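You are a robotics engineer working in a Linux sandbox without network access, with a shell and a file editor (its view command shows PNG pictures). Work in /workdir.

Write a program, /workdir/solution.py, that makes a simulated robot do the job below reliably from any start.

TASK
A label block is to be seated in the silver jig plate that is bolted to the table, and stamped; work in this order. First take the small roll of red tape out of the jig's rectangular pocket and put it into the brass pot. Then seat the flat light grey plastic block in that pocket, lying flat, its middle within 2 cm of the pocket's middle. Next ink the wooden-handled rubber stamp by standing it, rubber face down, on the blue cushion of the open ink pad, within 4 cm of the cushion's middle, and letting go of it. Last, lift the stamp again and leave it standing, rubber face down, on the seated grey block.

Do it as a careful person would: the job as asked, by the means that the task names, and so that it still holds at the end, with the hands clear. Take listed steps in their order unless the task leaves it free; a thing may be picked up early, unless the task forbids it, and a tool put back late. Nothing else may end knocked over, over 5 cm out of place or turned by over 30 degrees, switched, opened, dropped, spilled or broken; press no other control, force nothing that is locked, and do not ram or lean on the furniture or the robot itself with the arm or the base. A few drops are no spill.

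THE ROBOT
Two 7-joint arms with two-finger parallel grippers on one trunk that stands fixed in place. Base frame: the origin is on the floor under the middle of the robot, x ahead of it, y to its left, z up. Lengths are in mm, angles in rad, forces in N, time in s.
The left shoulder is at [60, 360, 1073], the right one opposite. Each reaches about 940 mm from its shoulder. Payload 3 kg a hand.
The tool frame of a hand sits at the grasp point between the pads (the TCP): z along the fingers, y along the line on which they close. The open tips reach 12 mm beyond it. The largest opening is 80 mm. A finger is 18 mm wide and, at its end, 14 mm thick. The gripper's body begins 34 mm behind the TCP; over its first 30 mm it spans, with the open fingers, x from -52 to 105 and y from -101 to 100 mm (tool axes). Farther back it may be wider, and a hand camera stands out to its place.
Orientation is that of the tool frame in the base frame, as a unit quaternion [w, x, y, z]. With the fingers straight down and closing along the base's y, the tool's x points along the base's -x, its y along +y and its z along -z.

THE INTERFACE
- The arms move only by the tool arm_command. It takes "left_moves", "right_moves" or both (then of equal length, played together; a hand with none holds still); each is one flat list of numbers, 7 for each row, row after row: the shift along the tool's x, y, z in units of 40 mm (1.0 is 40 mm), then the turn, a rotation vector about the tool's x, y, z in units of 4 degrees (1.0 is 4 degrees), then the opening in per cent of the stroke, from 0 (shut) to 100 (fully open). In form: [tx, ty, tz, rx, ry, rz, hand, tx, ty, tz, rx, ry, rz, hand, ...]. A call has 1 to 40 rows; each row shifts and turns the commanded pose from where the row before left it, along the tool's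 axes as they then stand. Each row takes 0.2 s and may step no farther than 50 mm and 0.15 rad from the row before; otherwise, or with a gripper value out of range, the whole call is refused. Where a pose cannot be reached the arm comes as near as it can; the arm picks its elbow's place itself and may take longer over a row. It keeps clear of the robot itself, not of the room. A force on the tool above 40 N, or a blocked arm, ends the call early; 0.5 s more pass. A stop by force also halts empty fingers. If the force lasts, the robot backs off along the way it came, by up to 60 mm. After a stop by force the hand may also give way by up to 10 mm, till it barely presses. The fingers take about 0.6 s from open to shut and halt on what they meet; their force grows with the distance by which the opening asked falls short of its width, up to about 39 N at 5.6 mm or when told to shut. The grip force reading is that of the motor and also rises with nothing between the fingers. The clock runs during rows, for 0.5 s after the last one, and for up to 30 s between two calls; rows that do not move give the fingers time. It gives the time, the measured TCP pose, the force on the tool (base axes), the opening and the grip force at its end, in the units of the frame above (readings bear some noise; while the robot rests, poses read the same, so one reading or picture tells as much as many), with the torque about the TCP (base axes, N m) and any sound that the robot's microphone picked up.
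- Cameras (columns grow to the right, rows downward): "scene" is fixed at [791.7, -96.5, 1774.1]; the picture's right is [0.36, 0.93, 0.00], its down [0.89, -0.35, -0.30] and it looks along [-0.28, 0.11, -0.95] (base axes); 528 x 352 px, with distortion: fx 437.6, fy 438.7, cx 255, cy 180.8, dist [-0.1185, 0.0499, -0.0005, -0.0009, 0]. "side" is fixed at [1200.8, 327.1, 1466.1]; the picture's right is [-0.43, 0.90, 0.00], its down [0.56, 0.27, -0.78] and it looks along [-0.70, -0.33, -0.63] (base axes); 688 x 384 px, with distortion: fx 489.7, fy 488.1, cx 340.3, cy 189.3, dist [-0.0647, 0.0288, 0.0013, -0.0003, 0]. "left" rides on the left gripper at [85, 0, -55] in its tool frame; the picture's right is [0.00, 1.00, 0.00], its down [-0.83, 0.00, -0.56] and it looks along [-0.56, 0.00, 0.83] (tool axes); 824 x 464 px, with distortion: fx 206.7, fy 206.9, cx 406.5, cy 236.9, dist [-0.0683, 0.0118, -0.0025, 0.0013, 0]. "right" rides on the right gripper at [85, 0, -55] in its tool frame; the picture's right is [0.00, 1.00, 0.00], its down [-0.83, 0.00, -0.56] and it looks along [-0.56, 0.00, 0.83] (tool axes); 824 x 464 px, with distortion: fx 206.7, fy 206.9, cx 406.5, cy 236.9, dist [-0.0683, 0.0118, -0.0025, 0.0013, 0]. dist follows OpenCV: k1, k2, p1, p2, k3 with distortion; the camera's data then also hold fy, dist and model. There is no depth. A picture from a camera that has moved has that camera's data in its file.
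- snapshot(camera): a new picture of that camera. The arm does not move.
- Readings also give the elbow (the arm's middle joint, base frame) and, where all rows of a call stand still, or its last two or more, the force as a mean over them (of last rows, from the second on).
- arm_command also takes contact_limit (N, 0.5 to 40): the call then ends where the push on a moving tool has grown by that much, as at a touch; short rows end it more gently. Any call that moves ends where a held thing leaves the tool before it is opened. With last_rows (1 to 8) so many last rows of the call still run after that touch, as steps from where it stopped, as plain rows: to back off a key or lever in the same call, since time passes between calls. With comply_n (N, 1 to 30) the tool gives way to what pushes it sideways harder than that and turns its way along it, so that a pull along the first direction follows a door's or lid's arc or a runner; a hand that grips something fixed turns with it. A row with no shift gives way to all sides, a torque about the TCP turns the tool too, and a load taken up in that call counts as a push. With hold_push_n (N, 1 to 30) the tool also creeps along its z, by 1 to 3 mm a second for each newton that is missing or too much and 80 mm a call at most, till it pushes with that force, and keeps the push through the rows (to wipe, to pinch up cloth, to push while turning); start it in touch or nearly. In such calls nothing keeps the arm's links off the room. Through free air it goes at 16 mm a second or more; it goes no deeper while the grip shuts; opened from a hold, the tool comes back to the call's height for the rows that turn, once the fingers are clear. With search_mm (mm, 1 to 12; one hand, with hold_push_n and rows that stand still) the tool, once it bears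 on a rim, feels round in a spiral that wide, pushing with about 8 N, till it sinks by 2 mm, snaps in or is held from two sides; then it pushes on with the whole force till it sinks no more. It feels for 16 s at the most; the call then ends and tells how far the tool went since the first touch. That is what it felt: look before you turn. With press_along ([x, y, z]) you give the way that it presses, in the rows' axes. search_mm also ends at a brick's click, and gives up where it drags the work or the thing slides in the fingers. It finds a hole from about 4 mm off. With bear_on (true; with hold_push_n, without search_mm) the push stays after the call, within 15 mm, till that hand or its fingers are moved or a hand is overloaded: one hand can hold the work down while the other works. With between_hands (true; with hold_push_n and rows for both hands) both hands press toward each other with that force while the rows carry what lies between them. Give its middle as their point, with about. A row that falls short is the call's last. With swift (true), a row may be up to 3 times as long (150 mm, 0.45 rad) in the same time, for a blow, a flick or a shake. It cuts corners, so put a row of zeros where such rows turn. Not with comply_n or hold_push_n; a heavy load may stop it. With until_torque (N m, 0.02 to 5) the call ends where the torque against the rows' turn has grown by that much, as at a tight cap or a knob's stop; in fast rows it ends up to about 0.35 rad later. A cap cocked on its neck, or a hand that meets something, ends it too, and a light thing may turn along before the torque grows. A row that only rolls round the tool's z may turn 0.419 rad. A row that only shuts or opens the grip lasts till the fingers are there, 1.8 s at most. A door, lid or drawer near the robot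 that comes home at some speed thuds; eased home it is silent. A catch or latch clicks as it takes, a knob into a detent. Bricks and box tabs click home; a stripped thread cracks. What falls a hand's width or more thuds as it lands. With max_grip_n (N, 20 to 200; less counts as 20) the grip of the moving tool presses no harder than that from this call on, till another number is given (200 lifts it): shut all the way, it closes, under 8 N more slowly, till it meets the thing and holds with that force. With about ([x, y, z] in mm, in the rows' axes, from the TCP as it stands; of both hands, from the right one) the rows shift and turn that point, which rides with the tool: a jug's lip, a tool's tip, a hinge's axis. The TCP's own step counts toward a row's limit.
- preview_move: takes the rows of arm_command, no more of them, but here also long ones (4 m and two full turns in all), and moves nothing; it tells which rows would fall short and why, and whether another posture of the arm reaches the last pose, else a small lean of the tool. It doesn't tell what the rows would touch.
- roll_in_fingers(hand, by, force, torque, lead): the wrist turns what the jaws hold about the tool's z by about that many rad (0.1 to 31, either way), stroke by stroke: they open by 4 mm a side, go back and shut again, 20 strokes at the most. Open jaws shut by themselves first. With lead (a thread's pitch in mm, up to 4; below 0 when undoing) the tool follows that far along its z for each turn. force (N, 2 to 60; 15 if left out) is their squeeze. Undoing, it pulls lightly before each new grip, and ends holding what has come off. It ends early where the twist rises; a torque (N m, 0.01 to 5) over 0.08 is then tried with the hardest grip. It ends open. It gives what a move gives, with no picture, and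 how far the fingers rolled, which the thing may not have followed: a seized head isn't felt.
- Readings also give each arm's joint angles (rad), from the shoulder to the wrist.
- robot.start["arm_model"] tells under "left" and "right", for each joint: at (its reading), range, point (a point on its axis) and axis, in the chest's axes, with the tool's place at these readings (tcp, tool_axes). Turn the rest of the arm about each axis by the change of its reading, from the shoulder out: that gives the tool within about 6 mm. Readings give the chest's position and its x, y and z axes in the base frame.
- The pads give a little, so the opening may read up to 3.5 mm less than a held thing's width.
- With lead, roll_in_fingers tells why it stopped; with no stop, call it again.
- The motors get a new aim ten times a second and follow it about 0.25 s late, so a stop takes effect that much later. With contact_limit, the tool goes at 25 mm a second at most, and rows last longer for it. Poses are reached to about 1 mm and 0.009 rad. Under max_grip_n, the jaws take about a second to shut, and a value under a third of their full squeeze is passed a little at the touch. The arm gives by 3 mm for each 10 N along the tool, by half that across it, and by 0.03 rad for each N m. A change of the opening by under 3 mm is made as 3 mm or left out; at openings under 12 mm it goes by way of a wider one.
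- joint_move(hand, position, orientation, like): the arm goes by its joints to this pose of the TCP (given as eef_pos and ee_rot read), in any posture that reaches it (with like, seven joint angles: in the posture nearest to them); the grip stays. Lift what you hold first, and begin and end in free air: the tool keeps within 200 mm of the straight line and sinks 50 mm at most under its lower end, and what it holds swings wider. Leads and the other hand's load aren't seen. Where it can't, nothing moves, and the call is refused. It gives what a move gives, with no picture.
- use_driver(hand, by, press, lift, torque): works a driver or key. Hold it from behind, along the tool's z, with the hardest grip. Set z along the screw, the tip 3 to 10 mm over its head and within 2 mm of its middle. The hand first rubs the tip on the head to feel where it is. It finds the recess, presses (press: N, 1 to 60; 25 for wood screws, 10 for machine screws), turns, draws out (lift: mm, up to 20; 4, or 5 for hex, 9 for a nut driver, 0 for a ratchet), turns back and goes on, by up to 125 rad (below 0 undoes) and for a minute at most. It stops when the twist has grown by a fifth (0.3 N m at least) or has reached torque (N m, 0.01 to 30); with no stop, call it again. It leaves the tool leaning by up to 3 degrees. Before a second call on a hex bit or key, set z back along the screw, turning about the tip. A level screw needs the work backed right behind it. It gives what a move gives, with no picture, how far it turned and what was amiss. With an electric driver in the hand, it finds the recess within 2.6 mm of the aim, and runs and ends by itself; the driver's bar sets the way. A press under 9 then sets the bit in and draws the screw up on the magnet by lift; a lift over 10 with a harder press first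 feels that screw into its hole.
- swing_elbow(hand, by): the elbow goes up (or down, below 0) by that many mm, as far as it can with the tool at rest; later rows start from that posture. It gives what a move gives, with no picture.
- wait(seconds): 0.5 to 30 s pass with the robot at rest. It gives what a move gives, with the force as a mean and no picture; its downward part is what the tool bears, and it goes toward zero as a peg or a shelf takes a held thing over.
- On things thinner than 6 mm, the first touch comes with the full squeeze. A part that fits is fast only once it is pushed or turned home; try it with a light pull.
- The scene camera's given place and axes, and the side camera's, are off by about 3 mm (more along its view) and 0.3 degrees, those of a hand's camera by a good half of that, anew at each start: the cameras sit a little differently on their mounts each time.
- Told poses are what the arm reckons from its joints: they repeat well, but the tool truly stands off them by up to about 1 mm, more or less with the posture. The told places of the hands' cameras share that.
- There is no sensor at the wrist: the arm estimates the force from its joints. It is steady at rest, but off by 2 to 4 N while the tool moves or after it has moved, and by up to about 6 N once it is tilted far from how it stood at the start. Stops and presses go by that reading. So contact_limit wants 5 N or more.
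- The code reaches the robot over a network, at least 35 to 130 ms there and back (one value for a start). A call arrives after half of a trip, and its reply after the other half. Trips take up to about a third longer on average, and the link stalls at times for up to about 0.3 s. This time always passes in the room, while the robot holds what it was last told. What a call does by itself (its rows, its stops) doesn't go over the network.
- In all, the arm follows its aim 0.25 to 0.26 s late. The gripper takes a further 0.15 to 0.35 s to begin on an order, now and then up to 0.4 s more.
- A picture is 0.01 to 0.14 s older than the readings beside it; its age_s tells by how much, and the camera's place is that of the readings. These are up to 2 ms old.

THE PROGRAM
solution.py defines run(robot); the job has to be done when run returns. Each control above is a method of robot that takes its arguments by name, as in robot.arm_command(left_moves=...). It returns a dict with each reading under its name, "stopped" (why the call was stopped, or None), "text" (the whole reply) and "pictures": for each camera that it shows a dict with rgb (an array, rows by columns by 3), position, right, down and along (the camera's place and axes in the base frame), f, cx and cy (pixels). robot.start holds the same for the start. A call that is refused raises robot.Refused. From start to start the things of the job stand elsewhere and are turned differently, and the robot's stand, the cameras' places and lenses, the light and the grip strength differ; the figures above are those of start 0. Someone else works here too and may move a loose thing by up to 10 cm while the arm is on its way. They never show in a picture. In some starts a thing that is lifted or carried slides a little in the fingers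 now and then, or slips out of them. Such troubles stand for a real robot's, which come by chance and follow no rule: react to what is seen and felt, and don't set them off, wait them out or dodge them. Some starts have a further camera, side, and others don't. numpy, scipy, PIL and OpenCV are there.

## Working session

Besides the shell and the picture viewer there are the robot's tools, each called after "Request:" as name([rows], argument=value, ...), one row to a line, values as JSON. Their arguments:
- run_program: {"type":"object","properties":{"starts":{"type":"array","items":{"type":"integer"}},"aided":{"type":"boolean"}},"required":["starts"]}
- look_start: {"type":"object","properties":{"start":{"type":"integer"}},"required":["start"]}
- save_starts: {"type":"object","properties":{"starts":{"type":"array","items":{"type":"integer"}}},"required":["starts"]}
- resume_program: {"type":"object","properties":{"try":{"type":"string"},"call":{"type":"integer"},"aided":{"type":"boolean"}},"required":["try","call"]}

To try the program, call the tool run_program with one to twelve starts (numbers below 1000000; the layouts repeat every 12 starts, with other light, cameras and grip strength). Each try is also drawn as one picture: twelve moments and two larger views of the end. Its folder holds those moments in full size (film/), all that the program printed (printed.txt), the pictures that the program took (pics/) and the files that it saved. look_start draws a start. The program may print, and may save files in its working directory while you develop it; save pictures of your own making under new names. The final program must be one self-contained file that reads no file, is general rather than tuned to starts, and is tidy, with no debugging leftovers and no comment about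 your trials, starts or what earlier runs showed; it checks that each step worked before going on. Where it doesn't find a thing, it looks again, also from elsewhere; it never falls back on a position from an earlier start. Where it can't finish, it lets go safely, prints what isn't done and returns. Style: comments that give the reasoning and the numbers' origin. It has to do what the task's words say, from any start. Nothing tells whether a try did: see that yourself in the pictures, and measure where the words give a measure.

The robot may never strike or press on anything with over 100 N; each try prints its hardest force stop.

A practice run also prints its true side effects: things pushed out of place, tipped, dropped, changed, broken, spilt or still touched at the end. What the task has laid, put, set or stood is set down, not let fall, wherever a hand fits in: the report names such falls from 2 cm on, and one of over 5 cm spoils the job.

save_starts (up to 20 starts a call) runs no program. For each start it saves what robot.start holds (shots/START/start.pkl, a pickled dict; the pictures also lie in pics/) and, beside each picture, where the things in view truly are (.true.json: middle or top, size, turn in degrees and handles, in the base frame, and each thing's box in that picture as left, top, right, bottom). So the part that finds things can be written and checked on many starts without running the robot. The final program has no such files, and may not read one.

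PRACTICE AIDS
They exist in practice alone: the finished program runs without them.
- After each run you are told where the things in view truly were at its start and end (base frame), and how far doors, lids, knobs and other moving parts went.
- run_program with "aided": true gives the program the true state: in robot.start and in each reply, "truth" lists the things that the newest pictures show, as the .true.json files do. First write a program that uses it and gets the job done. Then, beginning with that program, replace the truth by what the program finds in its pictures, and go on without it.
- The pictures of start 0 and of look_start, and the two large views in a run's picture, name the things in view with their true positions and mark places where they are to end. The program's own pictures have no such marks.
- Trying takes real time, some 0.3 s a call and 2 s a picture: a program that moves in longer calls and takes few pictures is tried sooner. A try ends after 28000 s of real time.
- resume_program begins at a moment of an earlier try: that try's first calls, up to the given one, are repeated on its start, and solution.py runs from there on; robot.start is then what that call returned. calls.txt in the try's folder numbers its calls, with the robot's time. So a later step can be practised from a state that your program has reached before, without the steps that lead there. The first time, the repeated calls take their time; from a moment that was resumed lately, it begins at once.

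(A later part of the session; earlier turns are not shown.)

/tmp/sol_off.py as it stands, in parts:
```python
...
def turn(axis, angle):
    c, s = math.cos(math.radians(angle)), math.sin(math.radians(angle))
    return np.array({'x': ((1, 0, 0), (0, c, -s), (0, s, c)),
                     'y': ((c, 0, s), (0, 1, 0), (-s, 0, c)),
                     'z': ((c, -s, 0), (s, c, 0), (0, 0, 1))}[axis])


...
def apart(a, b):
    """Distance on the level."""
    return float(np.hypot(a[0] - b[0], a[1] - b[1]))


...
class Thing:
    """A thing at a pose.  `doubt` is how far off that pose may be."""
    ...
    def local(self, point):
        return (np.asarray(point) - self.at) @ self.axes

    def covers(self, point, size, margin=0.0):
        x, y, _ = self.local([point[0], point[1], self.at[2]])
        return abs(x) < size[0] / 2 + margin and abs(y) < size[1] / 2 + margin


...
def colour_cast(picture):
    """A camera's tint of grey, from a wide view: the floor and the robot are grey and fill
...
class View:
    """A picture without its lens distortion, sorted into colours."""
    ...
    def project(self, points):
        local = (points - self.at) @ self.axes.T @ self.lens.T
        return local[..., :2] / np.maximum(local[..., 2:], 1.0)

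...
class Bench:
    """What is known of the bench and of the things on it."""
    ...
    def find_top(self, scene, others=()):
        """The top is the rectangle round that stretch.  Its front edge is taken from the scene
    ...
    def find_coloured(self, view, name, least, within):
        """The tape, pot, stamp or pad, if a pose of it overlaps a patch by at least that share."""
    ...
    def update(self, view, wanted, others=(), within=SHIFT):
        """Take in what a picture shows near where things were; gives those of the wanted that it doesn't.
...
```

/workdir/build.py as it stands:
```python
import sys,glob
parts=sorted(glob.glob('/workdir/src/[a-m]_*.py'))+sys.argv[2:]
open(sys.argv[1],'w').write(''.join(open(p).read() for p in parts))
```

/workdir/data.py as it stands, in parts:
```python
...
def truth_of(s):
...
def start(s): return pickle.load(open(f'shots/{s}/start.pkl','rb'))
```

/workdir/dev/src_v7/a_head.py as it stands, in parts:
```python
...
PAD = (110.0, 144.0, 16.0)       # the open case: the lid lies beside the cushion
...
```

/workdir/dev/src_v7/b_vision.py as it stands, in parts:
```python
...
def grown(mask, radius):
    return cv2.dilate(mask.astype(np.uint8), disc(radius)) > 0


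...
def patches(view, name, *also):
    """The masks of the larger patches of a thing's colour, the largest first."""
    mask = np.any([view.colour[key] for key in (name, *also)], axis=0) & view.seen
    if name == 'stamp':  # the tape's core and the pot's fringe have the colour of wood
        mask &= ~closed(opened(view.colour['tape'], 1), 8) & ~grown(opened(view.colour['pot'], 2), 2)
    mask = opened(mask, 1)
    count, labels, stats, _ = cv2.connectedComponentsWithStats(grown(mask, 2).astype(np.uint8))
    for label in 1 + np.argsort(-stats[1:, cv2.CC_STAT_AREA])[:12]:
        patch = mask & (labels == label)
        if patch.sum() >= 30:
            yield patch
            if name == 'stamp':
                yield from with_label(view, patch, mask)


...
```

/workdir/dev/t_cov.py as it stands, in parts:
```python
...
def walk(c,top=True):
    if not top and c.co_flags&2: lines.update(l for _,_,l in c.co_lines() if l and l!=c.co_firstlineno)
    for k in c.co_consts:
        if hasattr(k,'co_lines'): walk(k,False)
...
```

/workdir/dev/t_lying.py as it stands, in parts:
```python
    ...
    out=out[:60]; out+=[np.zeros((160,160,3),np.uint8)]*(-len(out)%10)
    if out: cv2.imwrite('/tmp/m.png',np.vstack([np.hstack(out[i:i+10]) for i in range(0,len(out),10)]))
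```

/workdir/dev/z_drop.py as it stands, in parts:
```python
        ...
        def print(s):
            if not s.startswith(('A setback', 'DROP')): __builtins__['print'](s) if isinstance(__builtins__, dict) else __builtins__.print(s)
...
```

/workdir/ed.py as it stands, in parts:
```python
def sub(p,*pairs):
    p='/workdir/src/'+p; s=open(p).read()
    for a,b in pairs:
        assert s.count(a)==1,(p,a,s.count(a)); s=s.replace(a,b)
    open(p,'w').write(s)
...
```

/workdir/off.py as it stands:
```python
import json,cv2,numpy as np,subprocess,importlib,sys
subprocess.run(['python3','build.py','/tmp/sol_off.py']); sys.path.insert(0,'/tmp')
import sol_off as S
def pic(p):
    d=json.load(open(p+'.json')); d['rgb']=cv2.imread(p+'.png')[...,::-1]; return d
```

```bash
cd /workdir; cp -r src dev/src_v8; cp solution.py dev/final_candidate_2.py; cat > dev/unused.py <<'E'
import ast,sys,collections
src=open('solution.py').read(); t=ast.parse(src)
loads=collections.Counter()
for n in ast.walk(t):
    if isinstance(n,ast.Name) and isinstance(n.ctx,ast.Load): loads[n.id]+=1
    if isinstance(n,ast.Attribute) and isinstance(n.ctx,ast.Load): loads[n.attr]+=1
for n in ast.walk(t):
    if isinstance(n,(ast.FunctionDef,ast.ClassDef)) and not loads[n.name] and not n.name.startswith('__'): print('unused def',n.name)
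    if isinstance(n,ast.Attribute) and isinstance(n.ctx,ast.Store) and not loads[n.attr]: print('unused attr',n.attr)
    if isinstance(n,(ast.Import,ast.ImportFrom)):
        for a in n.names:
            if not loads[(a.asname or a.name).split('.')[0]]: print('unused import',a.name)
    if isinstance(n,ast.FunctionDef):
        l={m.id for m in ast.walk(n) if isinstance(m,ast.Name) and isinstance(m.ctx,ast.Load)}
        for m in ast.walk(n):
            if isinstance(m,ast.Name) and isinstance(m.ctx,ast.Store) and m.id not in l and m.id!='_': print('unused local',n.name,m.id)
        for a in n.args.args:
            if a.arg not in l and a.arg!='self': print('unused arg',n.name,a.arg)
for n in t.body:
    if isinstance(n,ast.Assign):
        for m in ast.walk(n.targets[0]):
            if isinstance(m,ast.Name) and not loads[m.id]: print('unused const',m.id)
E
python3 dev/unused.py; grep -n "print(\|open(\|truth" solution.py
```

```text
unused local patches count
399:def footprint(parts):
450:        self.extent = footprint([(box(*(high - low)[:2], 0, 0) + (low + high) / 2) @ frame.T])
605:        seen &= ~footprint(others) & ~grown(view.sample(view.colour['tape'], level) > 0.5, 1)
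706:        self.fixtures += [(1140.0, inset(~footprint([lathe((80, 0)) + shoulder]))) for shoulder in shoulders]
707:        self.fixtures.append((745.0, inset(~footprint([box(420, 1100, 0, 0)]))))
709:        self.bare |= footprint(known) & self.top
716:                layers += [(part[:, 2].max(), inset(~footprint([part]))) for part in thing.parts()]
727:        room = np.minimum(inset(self.bare & ~footprint(others)), self.inside - 20)[::5, ::5]
1660:            on_pad = (footprint(thing.parts()) & footprint(self.things['pad'].parts())).any()
2044:            print(f'A setback: {setback}.')
2055:    print(f'Not done: {"; ".join(left)}.' if left else 'All done.')
```

```bash
cd /workdir; python3 - <<'E'
from ed import sub
sub('b_vision.py',("    count, labels, stats, _ = cv2.connectedComponentsWithStats(grown(mask, 2)","    _, labels, stats, _ = cv2.connectedComponentsWithStats(grown(mask, 2)"))
E
python3 build.py solution.py; python3 dev/unused.py; python3 -c "import solution"; cp solution.py dev/final_candidate_2.py
```

```text
(no output)
```

Request:
run_program(starts=[5000,5001,5002,5003,5004,5005,5006,5007,5008,5009,5010,5011])

```text
start 5000: the program ran to its end; ended at 248 s after 148 calls; force stops 0; side effects: none; picture: runs/045_start5000/film.png
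truly, at the start (base frame, mm): insulating tape middle [648.0, -246.0, 799.0], turned 135.0 degrees; brass oil pot middle [670.0, 100.0, 820.0], turned -90.0 degrees; plastic test coupon middle [597.0, -47.0, 786.0], turned -90.0 degrees; pocket of the coupon jig top [660.0, -250.0, 790.0], turned -90.0 degrees; rubber stamp middle [854.0, 10.0, 819.0], turned 4.0 degrees; ink pad top [696.0, 220.0, 794.0], turned 30.0 degrees; ink pad middle [678.0, 251.0, 788.0], turned 30.0 degrees; spindle tool middle [899.0, 323.0, 849.0], turned 43.0 degrees; green start button middle [590.0, -635.0, 873.0], slid to -0.0 (shut 0.0, open 5.0); spindle shaft middle [878.0, 550.0, 854.0], turned to 0.0 degrees (shut 0.0, open 360.0)
truly, at the end (base frame, mm): insulating tape middle [669.0, 98.0, 815.0], turned 30.0 degrees; brass oil pot middle [670.0, 99.0, 820.0], turned -90.0 degrees; plastic test coupon middle [662.0, -251.0, 796.0], turned -90.0 degrees; pocket of the coupon jig top [660.0, -250.0, 790.0], turned -90.0 degrees; rubber stamp middle [663.0, -251.0, 841.0], turned 64.0 degrees; ink pad top [696.0, 220.0, 794.0], turned 30.0 degrees; green start button middle [590.0, -635.0, 873.0], slid to -0.0 (shut 0.0, open 5.0); red stop button middle [590.0, -700.0, 873.0], slid to -0.0 (shut 0.0, open 5.0); vacuum valve lever middle [595.0, -828.0, 889.0], turned to 0.0 degrees (shut 0.0, open 90.0)
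truly, parts that move: green start button slides from 0 (shut) to 5 (open) mm: -0 at the start, -0 to -0 on the way, -0 at the end; spindle shaft turns from 0 (shut) to 360 (open) degrees: 0 at the start, 0 to 0 on the way, 0 at the end; red stop button slides from 0 (shut) to 5 (open) mm: -0 at the start, -0 to -0 on the way, -0 at the end; vacuum valve lever turns from 0 (shut) to 90 (open) degrees: 0 at the start, 0 to 0 on the way, 0 at the end; speed dial turns from 0 (shut) to 270 (open) degrees: 90 at the start, 90 to 90 on the way, 90 at the end
All done.

start 5001: the program ran to its end; ended at 252 s after 135 calls; force stops 0; side effects: none; picture: runs/045_start5001/film.png
truly, at the start (base frame, mm): insulating tape middle [670.0, -281.0, 799.0], turned -109.0 degrees; brass oil pot middle [715.0, 131.0, 820.0], turned -9.0 degrees; plastic test coupon middle [597.0, 117.0, 786.0], turned -90.0 degrees; pocket of the coupon jig top [660.0, -250.0, 790.0], turned -90.0 degrees; rubber stamp middle [742.0, -82.0, 819.0], turned 130.0 degrees; ink pad top [662.0, 274.0, 794.0], turned -57.0 degrees; ink pad middle [692.0, 294.0, 788.0], turned -57.0 degrees; spindle tool middle [899.0, 323.0, 849.0], turned 43.0 degrees; green start button middle [590.0, -635.0, 873.0], slid to -0.0 (shut 0.0, open 5.0)
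truly, at the end (base frame, mm): insulating tape middle [715.0, 133.0, 814.0], turned 30.0 degrees; brass oil pot middle [715.0, 131.0, 820.0], turned -9.0 degrees; plastic test coupon middle [662.0, -251.0, 796.0], turned -90.0 degrees; pocket of the coupon jig top [660.0, -250.0, 790.0], turned -90.0 degrees; rubber stamp middle [659.0, -250.0, 841.0], turned 91.0 degrees; ink pad top [662.0, 274.0, 794.0], turned -57.0 degrees; green start button middle [590.0, -635.0, 873.0], slid to -0.0 (shut 0.0, open 5.0); red stop button middle [590.0, -700.0, 873.0], slid to -0.0 (shut 0.0, open 5.0); vacuum valve lever middle [595.0, -828.0, 889.0], turned to 0.0 degrees (shut 0.0, open 90.0)
truly, parts that move: green start button slides from 0 (shut) to 5 (open) mm: -0 at the start, -0 to -0 on the way, -0 at the end; red stop button slides from 0 (shut) to 5 (open) mm: -0 at the start, -0 to -0 on the way, -0 at the end; vacuum valve lever turns from 0 (shut) to 90 (open) degrees: 0 at the start, 0 to 0 on the way, 0 at the end; speed dial turns from 0 (shut) to 270 (open) degrees: 90 at the start, 90 to 90 on the way, 90 at the end; spindle shaft turns from 0 (shut) to 360 (open) degrees: 0 at the start, 0 to 0 on the way, 0 at the end
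All done.

start 5002: the program ran to its end; ended at 262 s after 155 calls; force stops 0; side effects: none; picture: runs/045_start5002/film.png
truly, at the start (base frame, mm): insulating tape middle [660.0, -231.0, 799.0], turned -90.0 degrees; brass oil pot middle [634.0, 80.0, 820.0], turned -131.0 degrees; plastic test coupon middle [612.0, -76.0, 786.0], turned -90.0 degrees; pocket of the coupon jig top [660.0, -250.0, 790.0], turned -90.0 degrees; rubber stamp middle [871.0, 18.0, 819.0], turned -155.0 degrees; ink pad top [661.0, 350.0, 794.0], turned -159.0 degrees; ink pad middle [674.0, 316.0, 788.0], turned -159.0 degrees; spindle tool middle [899.0, 323.0, 849.0], turned 43.0 degrees
truly, at the end (base frame, mm): insulating tape middle [636.0, 81.0, 815.0], turned -90.0 degrees; brass oil pot middle [635.0, 80.0, 820.0], turned -130.0 degrees; plastic test coupon middle [662.0, -248.0, 796.0], turned -90.0 degrees; pocket of the coupon jig top [660.0, -250.0, 790.0], turned -90.0 degrees; rubber stamp middle [660.0, -248.0, 841.0], turned 85.0 degrees; ink pad top [661.0, 350.0, 794.0], turned -159.0 degrees; green start button middle [590.0, -635.0, 873.0], slid to -0.0 (shut 0.0, open 5.0); red stop button middle [590.0, -700.0, 873.0], slid to -0.0 (shut 0.0, open 5.0); vacuum valve lever middle [595.0, -828.0, 889.0], turned to 0.0 degrees (shut 0.0, open 90.0)
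truly, parts that move: green start button slides from 0 (shut) to 5 (open) mm: -0 at the start, -0 to -0 on the way, -0 at the end; red stop button slides from 0 (shut) to 5 (open) mm: -0 at the start, -0 to -0 on the way, -0 at the end; vacuum valve lever turns from 0 (shut) to 90 (open) degrees: 0 at the start, 0 to 0 on the way, 0 at the end; speed dial turns from 0 (shut) to 270 (open) degrees: 90 at the start, 90 to 90 on the way, 90 at the end; spindle shaft turns from 0 (shut) to 360 (open) degrees: 0 at the start, 0 to 0 on the way, 0 at the end
All done.

start 5003: the program ran to its end; ended at 302 s after 157 calls; force stops 0; side effects: none; picture: runs/045_start5003/film.png
truly, at the start (base frame, mm): insulating tape middle [717.0, -239.0, 799.0], turned -150.0 degrees; brass oil pot middle [729.0, 170.0, 820.0], turned -166.0 degrees; plastic test coupon middle [647.0, -63.0, 786.0], turned -90.0 degrees; pocket of the coupon jig top [710.0, -250.0, 790.0], turned -90.0 degrees; rubber stamp middle [873.0, -9.0, 819.0], turned -127.0 degrees; ink pad top [648.0, 276.0, 794.0], turned 0.0 degrees; ink pad middle [648.0, 312.0, 788.0], turned 0.0 degrees
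truly, at the end (base frame, mm): insulating tape middle [729.0, 169.0, 815.0], turned 89.0 degrees; brass oil pot middle [730.0, 171.0, 820.0], turned -167.0 degrees; plastic test coupon middle [712.0, -252.0, 796.0], turned -90.0 degrees; pocket of the coupon jig top [710.0, -250.0, 790.0], turned -90.0 degrees; rubber stamp middle [713.0, -251.0, 841.0], turned -95.0 degrees; ink pad top [648.0, 276.0, 794.0], turned 0.0 degrees; green start button middle [640.0, -635.0, 873.0], slid to -0.0 (shut 0.0, open 5.0); red stop button middle [640.0, -700.0, 873.0], slid to -0.0 (shut 0.0, open 5.0); vacuum valve lever middle [645.0, -828.0, 889.0], turned to 0.0 degrees (shut 0.0, open 90.0)
truly, parts that move: green start button slides from 0 (shut) to 5 (open) mm: -0 at the start, -0 to -0 on the way, -0 at the end; red stop button slides from 0 (shut) to 5 (open) mm: -0 at the start, -0 to -0 on the way, -0 at the end; vacuum valve lever turns from 0 (shut) to 90 (open) degrees: 0 at the start, 0 to 0 on the way, 0 at the end; speed dial turns from 0 (shut) to 270 (open) degrees: 90 at the start, 90 to 90 on the way, 90 at the end; spindle shaft turns from 0 (shut) to 360 (open) degrees: 0 at the start, 0 to 0 on the way, 0 at the end
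All done.

start 5004: the program ran to its end; ended at 269 s after 148 calls; force stops 0; side effects: none; picture: runs/045_start5004/film.png
truly, at the start (base frame, mm): insulating tape middle [656.0, -194.0, 799.0], turned 28.0 degrees; brass oil pot middle [682.0, 135.0, 820.0], turned 138.0 degrees; plastic test coupon middle [630.0, -14.0, 786.0], turned -90.0 degrees; pocket of the coupon jig top [660.0, -200.0, 790.0], turned -90.0 degrees; rubber stamp middle [802.0, 83.0, 819.0], turned -7.0 degrees; ink pad top [635.0, 288.0, 794.0], turned 38.0 degrees; ink pad middle [612.0, 317.0, 788.0], turned 38.0 degrees; spindle tool middle [899.0, 373.0, 849.0], turned 43.0 degrees; green start button middle [590.0, -585.0, 873.0], slid to -0.0 (shut 0.0, open 5.0)
truly, at the end (base frame, mm): insulating tape middle [685.0, 135.0, 815.0], turned 45.0 degrees; brass oil pot middle [682.0, 134.0, 820.0], turned 138.0 degrees; plastic test coupon middle [662.0, -199.0, 796.0], turned -90.0 degrees; pocket of the coupon jig top [660.0, -200.0, 790.0], turned -90.0 degrees; rubber stamp middle [660.0, -202.0, 841.0], turned 89.0 degrees; ink pad top [635.0, 288.0, 794.0], turned 38.0 degrees; red stop button middle [590.0, -650.0, 873.0], slid to -0.0 (shut 0.0, open 5.0); green start button middle [590.0, -585.0, 873.0], slid to -0.0 (shut 0.0, open 5.0); vacuum valve lever middle [595.0, -778.0, 889.0], turned to 0.0 degrees (shut 0.0, open 90.0)
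truly, parts that move: green start button slides from 0 (shut) to 5 (open) mm: -0 at the start, -0 to -0 on the way, -0 at the end; red stop button slides from 0 (shut) to 5 (open) mm: -0 at the start, -0 to -0 on the way, -0 at the end; vacuum valve lever turns from 0 (shut) to 90 (open) degrees: 0 at the start, 0 to 0 on the way, 0 at the end; speed dial turns from 0 (shut) to 270 (open) degrees: 90 at the start, 90 to 90 on the way, 90 at the end
All done.

start 5005: the program ran to its end; ended at 238 s after 139 calls; force stops 0; side effects: none; picture: runs/045_start5005/film.png
truly, at the start (base frame, mm): insulating tape middle [664.0, -252.0, 799.0], turned -23.0 degrees; brass oil pot middle [814.0, 12.0, 820.0], turned -179.0 degrees; plastic test coupon middle [586.0, 109.0, 786.0], turned -90.0 degrees; pocket of the coupon jig top [660.0, -250.0, 790.0], turned -90.0 degrees; rubber stamp middle [737.0, 157.0, 819.0], turned -64.0 degrees; ink pad top [620.0, 313.0, 794.0], turned -172.0 degrees; ink pad middle [625.0, 277.0, 788.0], turned -172.0 degrees
truly, at the end (base frame, mm): insulating tape middle [813.0, 12.0, 815.0], turned 30.0 degrees; brass oil pot middle [813.0, 12.0, 820.0], turned -179.0 degrees; plastic test coupon middle [662.0, -251.0, 796.0], turned -90.0 degrees; pocket of the coupon jig top [660.0, -250.0, 790.0], turned -90.0 degrees; rubber stamp middle [658.0, -248.0, 841.0], turned -93.0 degrees; ink pad top [620.0, 313.0, 794.0], turned -172.0 degrees; green start button middle [590.0, -635.0, 873.0], slid to -0.0 (shut 0.0, open 5.0); red stop button middle [590.0, -700.0, 873.0], slid to -0.0 (shut 0.0, open 5.0); vacuum valve lever middle [595.0, -828.0, 889.0], turned to 0.0 degrees (shut 0.0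, open 90.0)
truly, parts that move: green start button slides from 0 (shut) to 5 (open) mm: -0 at the start, -0 to -0 on the way, -0 at the end; red stop button slides from 0 (shut) to 5 (open) mm: -0 at the start, -0 to -0 on the way, -0 at the end; vacuum valve lever turns from 0 (shut) to 90 (open) degrees: 0 at the start, 0 to 0 on the way, 0 at the end; speed dial turns from 0 (shut) to 270 (open) degrees: 90 at the start, 90 to 90 on the way, 90 at the end
All done.

start 5006: the program ran to its end; ended at 274 s after 158 calls; force stops 0; side effects: none; picture: runs/045_start5006/film.png
truly, at the start (base frame, mm): insulating tape middle [667.0, -285.0, 799.0], turned 95.0 degrees; brass oil pot middle [808.0, -105.0, 820.0], turned -163.0 degrees; plastic test coupon middle [619.0, 90.0, 786.0], turned -90.0 degrees; pocket of the coupon jig top [660.0, -300.0, 790.0], turned -90.0 degrees; rubber stamp middle [754.0, 98.0, 819.0], turned -101.0 degrees; ink pad top [687.0, 263.0, 794.0], turned 67.0 degrees; ink pad middle [653.0, 277.0, 788.0], turned 67.0 degrees; spindle tool middle [899.0, 273.0, 849.0], turned 43.0 degrees; spindle shaft middle [878.0, 500.0, 854.0], turned to 0.0 degrees (shut 0.0, open 360.0); drill bit collet middle [878.0, 543.0, 854.0], turned 88.0 degrees
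truly, at the end (base frame, mm): insulating tape middle [804.0, -106.0, 814.0], turned -180.0 degrees; brass oil pot middle [807.0, -106.0, 820.0], turned -163.0 degrees; plastic test coupon middle [662.0, -299.0, 796.0], turned -90.0 degrees; pocket of the coupon jig top [660.0, -300.0, 790.0], turned -90.0 degrees; rubber stamp middle [664.0, -302.0, 841.0], turned -111.0 degrees; ink pad top [687.0, 263.0, 794.0], turned 67.0 degrees; green start button middle [590.0, -685.0, 873.0], slid to -0.0 (shut 0.0, open 5.0); red stop button middle [590.0, -750.0, 873.0], slid to -0.0 (shut 0.0, open 5.0); vacuum valve lever middle [595.0, -878.0, 889.0], turned to 0.0 degrees (shut 0.0, open 90.0)
truly, parts that move: spindle shaft turns from 0 (shut) to 360 (open) degrees: 0 at the start, 0 to 0 on the way, 0 at the end; green start button slides from 0 (shut) to 5 (open) mm: -0 at the start, -0 to -0 on the way, -0 at the end; red stop button slides from 0 (shut) to 5 (open) mm: -0 at the start, -0 to -0 on the way, -0 at the end; vacuum valve lever turns from 0 (shut) to 90 (open) degrees: 0 at the start, 0 to 0 on the way, 0 at the end; speed dial turns from 0 (shut) to 270 (open) degrees: 90 at the start, 90 to 90 on the way, 90 at the end
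All done.

start 5007: the program ran to its end; ended at 264 s after 142 calls; force stops 0; side effects: none; picture: runs/045_start5007/film.png
truly, at the start (base frame, mm): insulating tape middle [609.0, -232.0, 799.0], turned -128.0 degrees; brass oil pot middle [665.0, 80.0, 820.0], turned -81.0 degrees; plastic test coupon middle [575.0, -56.0, 786.0], turned -90.0 degrees; pocket of the coupon jig top [610.0, -250.0, 790.0], turned -90.0 degrees; rubber stamp middle [773.0, 39.0, 819.0], turned -108.0 degrees; ink pad top [517.0, 211.0, 794.0], turned -87.0 degrees; ink pad middle [553.0, 213.0, 788.0], turned -87.0 degrees; spindle tool middle [849.0, 323.0, 849.0], turned 43.0 degrees
truly, at the end (base frame, mm): insulating tape middle [666.0, 82.0, 814.0], turned 105.0 degrees; brass oil pot middle [666.0, 80.0, 820.0], turned -80.0 degrees; plastic test coupon middle [612.0, -249.0, 796.0], turned -90.0 degrees; pocket of the coupon jig top [610.0, -250.0, 790.0], turned -90.0 degrees; rubber stamp middle [611.0, -250.0, 841.0], turned -92.0 degrees; ink pad top [517.0, 211.0, 794.0], turned -87.0 degrees; green start button middle [540.0, -635.0, 873.0], slid to -0.0 (shut 0.0, open 5.0); red stop button middle [540.0, -700.0, 873.0], slid to -0.0 (shut 0.0, open 5.0); vacuum valve lever middle [545.0, -828.0, 889.0], turned to 0.0 degrees (shut 0.0, open 90.0); speed dial middle [670.0, -670.0, 874.0], turned to 90.0 degrees (shut 0.0, open 270.0)
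truly, parts that move: green start button slides from 0 (shut) to 5 (open) mm: -0 at the start, -0 to -0 on the way, -0 at the end; red stop button slides from 0 (shut) to 5 (open) mm: -0 at the start, -0 to -0 on the way, -0 at the end; vacuum valve lever turns from 0 (shut) to 90 (open) degrees: 0 at the start, 0 to 0 on the way, 0 at the end; speed dial turns from 0 (shut) to 270 (open) degrees: 90 at the start, 90 to 90 on the way, 90 at the end
All done.

start 5008: the program ran to its end; ended at 268 s after 140 calls; force stops 0; side effects: none; picture: runs/045_start5008/film.png
truly, at the start (base frame, mm): insulating tape middle [702.0, -226.0, 799.0], turned 136.0 degrees; brass oil pot middle [745.0, 197.0, 820.0], turned 11.0 degrees; plastic test coupon middle [668.0, 33.0, 786.0], turned -90.0 degrees; pocket of the coupon jig top [710.0, -200.0, 790.0], turned -90.0 degrees; rubber stamp middle [887.0, -9.0, 819.0], turned 52.0 degrees; ink pad top [712.0, 307.0, 794.0], turned 9.0 degrees; ink pad middle [706.0, 343.0, 788.0], turned 9.0 degrees; spindle tool middle [949.0, 373.0, 849.0], turned 43.0 degrees; green start button middle [640.0, -585.0, 873.0], slid to -0.0 (shut 0.0, open 5.0)
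truly, at the end (base frame, mm): insulating tape middle [742.0, 196.0, 814.0], turned 179.0 degrees; brass oil pot middle [745.0, 196.0, 820.0], turned 11.0 degrees; plastic test coupon middle [712.0, -200.0, 796.0], turned -90.0 degrees; pocket of the coupon jig top [710.0, -200.0, 790.0], turned -90.0 degrees; rubber stamp middle [708.0, -199.0, 841.0], turned 90.0 degrees; ink pad top [712.0, 307.0, 794.0], turned 9.0 degrees; red stop button middle [640.0, -650.0, 873.0], slid to -0.0 (shut 0.0, open 5.0); green start button middle [640.0, -585.0, 873.0], slid to -0.0 (shut 0.0, open 5.0); vacuum valve lever middle [645.0, -778.0, 889.0], turned to 0.0 degrees (shut 0.0, open 90.0)
truly, parts that move: green start button slides from 0 (shut) to 5 (open) mm: -0 at the start, -0 to -0 on the way, -0 at the end; red stop button slides from 0 (shut) to 5 (open) mm: -0 at the start, -0 to -0 on the way, -0 at the end; vacuum valve lever turns from 0 (shut) to 90 (open) degrees: 0 at the start, 0 to 0 on the way, 0 at the end; speed dial turns from 0 (shut) to 270 (open) degrees: 90 at the start, 90 to 90 on the way, 90 at the end; spindle shaft turns from 0 (shut) to 360 (open) degrees: 0 at the start, 0 to 0 on the way, 0 at the end
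All done.

start 5009: the program ran to its end; ended at 273 s after 166 calls; force stops 0; side effects: none; picture: runs/045_start5009/film.png
truly, at the start (base frame, mm): insulating tape middle [256.0, -609.0, 799.0], turned 52.0 degrees; brass oil pot middle [531.0, -472.0, 820.0], turned -46.0 degrees; plastic test coupon middle [353.0, -408.0, 786.0], turned -135.0 degrees; pocket of the coupon jig top [255.0, -608.0, 790.0], turned -135.0 degrees; rubber stamp middle [612.0, -522.0, 819.0], turned -61.0 degrees; ink pad top [560.0, -189.0, 794.0], turned -159.0 degrees; green start button middle [-67.0, -831.0, 873.0], slid to -0.0 (shut 0.0, open 5.0); speed dial middle [0.0, -948.0, 874.0], turned to 90.0 degrees (shut 0.0, open 270.0); red stop button middle [-113.0, -877.0, 873.0], slid to -0.0 (shut 0.0, open 5.0); vacuum pump switch middle [-99.0, -1047.0, 877.0], turned to 0.0 degrees (shut 0.0, open 90.0); spindle plug middle [68.0, -823.0, 700.0], turned 135.0 degrees; vacuum valve lever middle [-200.0, -971.0, 889.0], turned to 0.0 degrees (shut 0.0, open 90.0)
truly, at the end (base frame, mm): insulating tape middle [531.0, -473.0, 814.0], turned 0.0 degrees; brass oil pot middle [531.0, -472.0, 820.0], turned -46.0 degrees; plastic test coupon middle [254.0, -607.0, 796.0], turned 45.0 degrees; pocket of the coupon jig top [255.0, -608.0, 790.0], turned -135.0 degrees; rubber stamp middle [253.0, -608.0, 841.0], turned -131.0 degrees; ink pad top [560.0, -189.0, 794.0], turned -159.0 degrees; green start button middle [-67.0, -831.0, 873.0], slid to -0.0 (shut 0.0, open 5.0); speed dial middle [0.0, -948.0, 874.0], turned to 90.0 degrees (shut 0.0, open 270.0); red stop button middle [-113.0, -877.0, 873.0], slid to -0.0 (shut 0.0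, open 5.0); vacuum pump switch middle [-99.0, -1047.0, 877.0], turned to 0.0 degrees (shut 0.0, open 90.0); vacuum valve lever middle [-200.0, -971.0, 889.0], turned to 0.0 degrees (shut 0.0, open 90.0)
truly, parts that move: green start button slides from 0 (shut) to 5 (open) mm: -0 at the start, -0 to -0 on the way, -0 at the end; speed dial turns from 0 (shut) to 270 (open) degrees: 90 at the start, 90 to 90 on the way, 90 at the end; red stop button slides from 0 (shut) to 5 (open) mm: -0 at the start, -0 to -0 on the way, -0 at the end; vacuum pump switch turns from 0 (shut) to 90 (open) degrees: 0 at the start, 0 to 0 on the way, 0 at the end; vacuum valve lever turns from 0 (shut) to 90 (open) degrees: 0 at the start, 0 to 0 on the way, 0 at the end; spindle shaft turns from 0 (shut) to 360 (open) degrees: 0 at the start, 0 to 0 on the way, 0 at the end
A setback: the stamp slipped out of the fingers.
All done.

start 5010: the program ran to its end; ended at 255 s after 142 calls; force stops 0; side effects: none; picture: runs/045_start5010/film.png
truly, at the start (base frame, mm): insulating tape middle [611.0, -208.0, 799.0], turned 176.0 degrees; brass oil pot middle [626.0, 147.0, 820.0], turned -98.0 degrees; plastic test coupon middle [567.0, -52.0, 786.0], turned -90.0 degrees; pocket of the coupon jig top [610.0, -200.0, 790.0], turned -90.0 degrees; rubber stamp middle [829.0, 102.0, 819.0], turned 112.0 degrees; ink pad top [671.0, 446.0, 794.0], turned 30.0 degrees; spindle tool middle [849.0, 373.0, 849.0], turned 43.0 degrees; ink pad middle [653.0, 477.0, 788.0], turned 30.0 degrees; green start button middle [540.0, -585.0, 873.0], slid to -0.0 (shut 0.0, open 5.0)
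truly, at the end (base frame, mm): insulating tape middle [623.0, 147.0, 814.0], turned 151.0 degrees; brass oil pot middle [626.0, 147.0, 820.0], turned -97.0 degrees; plastic test coupon middle [612.0, -201.0, 796.0], turned -90.0 degrees; pocket of the coupon jig top [610.0, -200.0, 790.0], turned -90.0 degrees; rubber stamp middle [610.0, -202.0, 841.0], turned 92.0 degrees; ink pad top [671.0, 446.0, 794.0], turned 30.0 degrees; red stop button middle [540.0, -650.0, 873.0], slid to -0.0 (shut 0.0, open 5.0); green start button middle [540.0, -585.0, 873.0], slid to -0.0 (shut 0.0, open 5.0); vacuum valve lever middle [545.0, -778.0, 889.0], turned to 0.0 degrees (shut 0.0, open 90.0); speed dial middle [670.0, -620.0, 874.0], turned to 90.0 degrees (shut 0.0, open 270.0); vacuum pump switch middle [670.0, -760.0, 877.0], turned to 0.0 degrees (shut 0.0, open 90.0)
truly, parts that move: green start button slides from 0 (shut) to 5 (open) mm: -0 at the start, -0 to -0 on the way, -0 at the end; red stop button slides from 0 (shut) to 5 (open) mm: -0 at the start, -0 to -0 on the way, -0 at the end; vacuum valve lever turns from 0 (shut) to 90 (open) degrees: 0 at the start, 0 to 0 on the way, 0 at the end; speed dial turns from 0 (shut) to 270 (open) degrees: 90 at the start, 90 to 90 on the way, 90 at the end; vacuum pump switch turns from 0 (shut) to 90 (open) degrees: 0 at the start, 0 to 0 on the way, 0 at the end; spindle shaft turns from 0 (shut) to 360 (open) degrees: 0 at the start, 0 to 0 on the way, 0 at the end
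All done.

start 5011: the program ran to its end; ended at 253 s after 139 calls; force stops 0; side effects: none; picture: runs/045_start5011/film.png
truly, at the start (base frame, mm): insulating tape middle [708.0, -319.0, 799.0], turned 152.0 degrees; brass oil pot middle [778.0, 60.0, 820.0], turned 51.0 degrees; plastic test coupon middle [639.0, -114.0, 786.0], turned -90.0 degrees; pocket of the coupon jig top [710.0, -300.0, 790.0], turned -90.0 degrees; rubber stamp middle [737.0, -61.0, 819.0], turned -109.0 degrees; ink pad top [709.0, 192.0, 794.0], turned -20.0 degrees; ink pad middle [721.0, 226.0, 788.0], turned -20.0 degrees
truly, at the end (base frame, mm): insulating tape middle [779.0, 57.0, 814.0], turned -105.0 degrees; brass oil pot middle [778.0, 60.0, 820.0], turned 51.0 degrees; plastic test coupon middle [712.0, -299.0, 796.0], turned -90.0 degrees; pocket of the coupon jig top [710.0, -300.0, 790.0], turned -90.0 degrees; rubber stamp middle [709.0, -300.0, 841.0], turned 87.0 degrees; ink pad top [709.0, 192.0, 794.0], turned -20.0 degrees; green start button middle [640.0, -685.0, 873.0], slid to -0.0 (shut 0.0, open 5.0); red stop button middle [640.0, -750.0, 873.0], slid to -0.0 (shut 0.0, open 5.0)
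truly, parts that move: green start button slides from 0 (shut) to 5 (open) mm: -0 at the start, -0 to -0 on the way, -0 at the end; red stop button slides from 0 (shut) to 5 (open) mm: -0 at the start, -0 to -0 on the way, -0 at the end; speed dial turns from 0 (shut) to 270 (open) degrees: 90 at the start, 90 to 90 on the way, 90 at the end; spindle shaft turns from 0 (shut) to 360 (open) degrees: 0 at the start, 0 to 0 on the way, 0 at the end
All done.
```

```bash
cd /workdir; head -c 1500 runs/045_start5009/calls.txt; echo; tail -45 runs/045_start5009/calls.txt | cut -c1-150; ls runs/045_start5009/pics | tr '\n' ' '; cat runs/045_start5009/pics/$(ls runs/045_start5009/pics | grep json | tail -4 | head -1)
```

```text
1 0.2 s snapshot
2 1.0 s arm_command
3 1.1 s snapshot
4 1.2 s preview_move
5 4.2 s arm_command
6 4.9 s arm_command
7 5.0 s snapshot
8 5.1 s preview_move
9 9.2 s arm_command
10 9.3 s snapshot
11 9.3 s snapshot
12 9.5 s snapshot
13 12.6 s snapshot
14 16.7 s preview_move
15 21.6 s arm_command
16 21.7 s snapshot
17 24.6 s arm_command
18 25.3 s arm_command
19 29.9 s arm_command
20 31.7 s arm_command
21 32.7 s arm_command
22 32.9 s preview_move
23 39.1 s arm_command
24 39.1 s snapshot
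25 41.1 s arm_command
26 43.9 s arm_command
27 45.0 s arm_command
28 46.4 s arm_command
29 46.4 s snapshot
30 47.7 s preview_move
31 51.9 s arm_command
32 51.9 s snapshot
33 53.4 s arm_command
34 54.5 s arm_command
35 59.1 s arm_command
36 60.4 s arm_command
37 61.4 s arm_command
38 61.6 s preview_move
39 64.5 s arm_command
40 64.5 s snapshot
41 66.3 s arm_command
42 72.3 s arm_command
43 73.4 s arm_command
44 75.4 s arm_command
45 75.4 s snapshot
46 76.3 s preview_move
47 79.7 s arm_command
48 79.7 s snapshot
49 81.8 s preview_move
50 84.7 s arm_command
51 84.8 s snapshot
52 86.7 s preview_move
53 88.4 s arm_command
54 88.5 s snapshot
55 90.9 s arm_command
56 92.1 s arm_command
57 92.8 s arm_command
58 95.6 s arm_command
59 95.6 s snapshot
60 96.6 s arm_command
61 96.8 s preview_move
62 98.5 s arm_command
63 98.6 s snapshot
64 101.2 s preview_move
65 102.9 s arm_command
66 103.0 s snapshot
67 105.1 s preview_move
68 106.8 s arm_command
69 106.9 s snapshot
70 109.3 s arm_command
71 110.1 s arm_command
122 198.4 s arm_command
123 200.8 s arm_command
124 201.9 s arm_command
125 203.2 s arm_command
126 203.3 s snapshot
127 205.8 s preview_move
128 207.7 s arm_command
129 207.8 s snapshot
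130 211.2 s arm_command
131 211.9 s arm_command
132 216.5 s arm_command
133 218.3 s arm_command
134 219.2 s arm_command
135 219.4 s preview_move
136 222.4 s arm_command
137 223.2 s arm_command
138 224.7 s arm_command
139 226.2 s arm_command
140 228.9 s arm_command
141 231.8 s joint_move
142 231.8 s preview_move
143 233.2 s arm_command
144 233.2 s snapshot
145 236.3 s preview_move
146 242.5 s arm_command
147 242.5 s snapshot
148 244.4 s arm_command
149 245.6 s arm_command
150 250.1 s arm_command
151 251.9 s arm_command
152 252.9 s arm_command
153 253.2 s preview_move
154 259.4 s arm_command
155 259.4 s snapshot
156 260.4 s arm_command
157 262.7 s arm_command
158 263.9 s arm_command
159 265.2 s arm_command
160 265.2 s snapshot
161 266.9 s arm_command
162 268.5 s arm_command
163 269.6 s arm_command
164 269.8 s preview_move
165 273.1 s arm_command
166 273.1 s snapshot
000_left.json 000_left.png 000_right.json 000_right.png 000_scene.json 000_scene.png 000_side.json 000_side.png 001_scene.json 001_scene.png 003_right.json 003_right.png 007_left.json 007_left.png 011_scene.json 011_scene.png 012_right.json 012_right.png 013_left.json 013_left.png 014_scene.json 014_scene.png 018_right.json 018_right.png 028_right.json 028_right.png 034_right.json 034_right.png 038_right.json 038_right.png 048_right.json 048_right.png 054_right.json 054_right.png 058_right.json 058_right.png 062_right.json 062_right.png 065_right.json 065_right.png 071_right.json 071_right.png 076_right.json 076_right.png 080_right.json 080_right.png 083_right.json 083_right.png 089_right.json 089_right.png 096_right.json 096_right.png 122_right.json 122_right.png 132_right.json 132_right.png 135_right.json 135_right.png 144_right.json 144_right.png 150_right.json 150_right.png 153_right.json 153_right.png 170_scene.json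 170_scene.png 173_right.json 173_right.png 183_right.json 183_right.png 188_right.json 188_right.png 195_scene.json 195_scene.png {"position": [454.2, -479.0, 975.9], "right": [-0.9653, -0.2612, 0.0029], "down": [-0.2449, 0.909, 0.3372], "along": [-0.0908, 0.3248, -0.9415], "f": 206.7, "cx": 406.5, "cy": 236.9, "fy": 206.9, "dist": [-0.0683, 0.0118, -0.0025, 0.0013, 0], "model": "radial", "age_s": 0.03}
```

```bash
cd /workdir; cat > dev/t_ink.py <<'E'
# t_ink.py run start... : the hand's picture just after the release on the cushion, and the stamp's offset from the true cushion middle
import sys,glob; sys.path.insert(0,'/workdir')
from off import *; import data
run=sys.argv[1]; tiles=[]
for s in map(int,sys.argv[2:]):
    d=f'runs/{run}_start{s}/pics/'; T=data.truth_of(s%12); cast={k:S.colour_cast(pic(d+'000_'+k)) for k in('left','right','scene')}
    b=S.Bench(); sc=sorted(glob.glob(d+'*_scene.png')); b.find_top(S.View(pic(sc[2][:-4]),cast['scene']))
    b.update(S.View(pic(sc[-1][:-4]),cast['scene']),['pad'],within=np.inf); pad=b.things['pad']
    true=np.array(T['cushion'][:3]); moved=S.apart(pad.at,true)>20
    if not moved: pad=b.things['pad']=S.Thing('pad',(*true[:2],780),S.turn('z',T['cushion'][3]))
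    found=[]
    for f in sorted(glob.glob(d+'*_left.png')+glob.glob(d+'*_right.png'))[12:]:
        p=pic(f[:-4])
        if S.apart(p['position'],pad.at)>260: continue
        v=S.View(p,cast[f[:-4].split('_')[-1]]); th=b.find_coloured(v,'stamp',0.75,np.inf)
        if th and th.upright and pad.covers(th.at,S.CUSHION): found.append((f,p,v,th))
    if not found: print(s,'NOT SEEN ON PAD'); continue
    f,p,v,th=found[-1]; print(s,[x[0][-13:-4] for x in found],'offset',pad.local(th.at)[:2].round(1),'pad moved'*moved)
    c=(v.project(th.at+25*S.UP)-30).astype(int); im=cv2.copyMakeBorder(p['rgb'],200,200,200,200,cv2.BORDER_CONSTANT)
    t=cv2.resize(im[c[1]+60:c[1]+340,c[0]+60:c[0]+340],(330,330)); cv2.putText(t,str(s),(5,20),0,0.7,(255,255,255),2); tiles.append(t)
while len(tiles)%4: tiles.append(tiles[0]*0)
cv2.imwrite('/tmp/m.png',np.vstack([np.hstack(tiles[i:i+4]) for i in range(0,len(tiles),4)])[...,::-1])
E
python3 dev/t_ink.py 045 $(seq 5000 5011)
```

```text
5000 ['143_right', '/154_left'] offset [8.1 9.4] 
5001 ['/138_left', '/141_left'] offset [-2.  -3.8] 
5002 ['/158_left', '/161_left', '/165_left'] offset [ 3.2 -5.4] 
5003 ['163_right', '167_right'] offset [ 1.7 -6.9] 
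5004 ['/153_left', '/156_left'] offset [ 0.4 -1.2] 
5005 ['/142_left', '/145_left'] offset [-2.9 -2.4] 
5006 ['/160_left', '/164_left'] offset [-3.5 11.3] 
5007 ['147_right', '150_right'] offset [-0.8  1. ] 
5008 ['/141_left', '/146_left'] offset [-4.1  0.7] 
5009 ['150_right', '153_right'] offset [-1.1  3.5] 
5010 ['/146_left', '/149_left'] offset [-5.1  2.8] 
5011 ['139_right', '143_right'] offset [-1.3 -4.1] 
```

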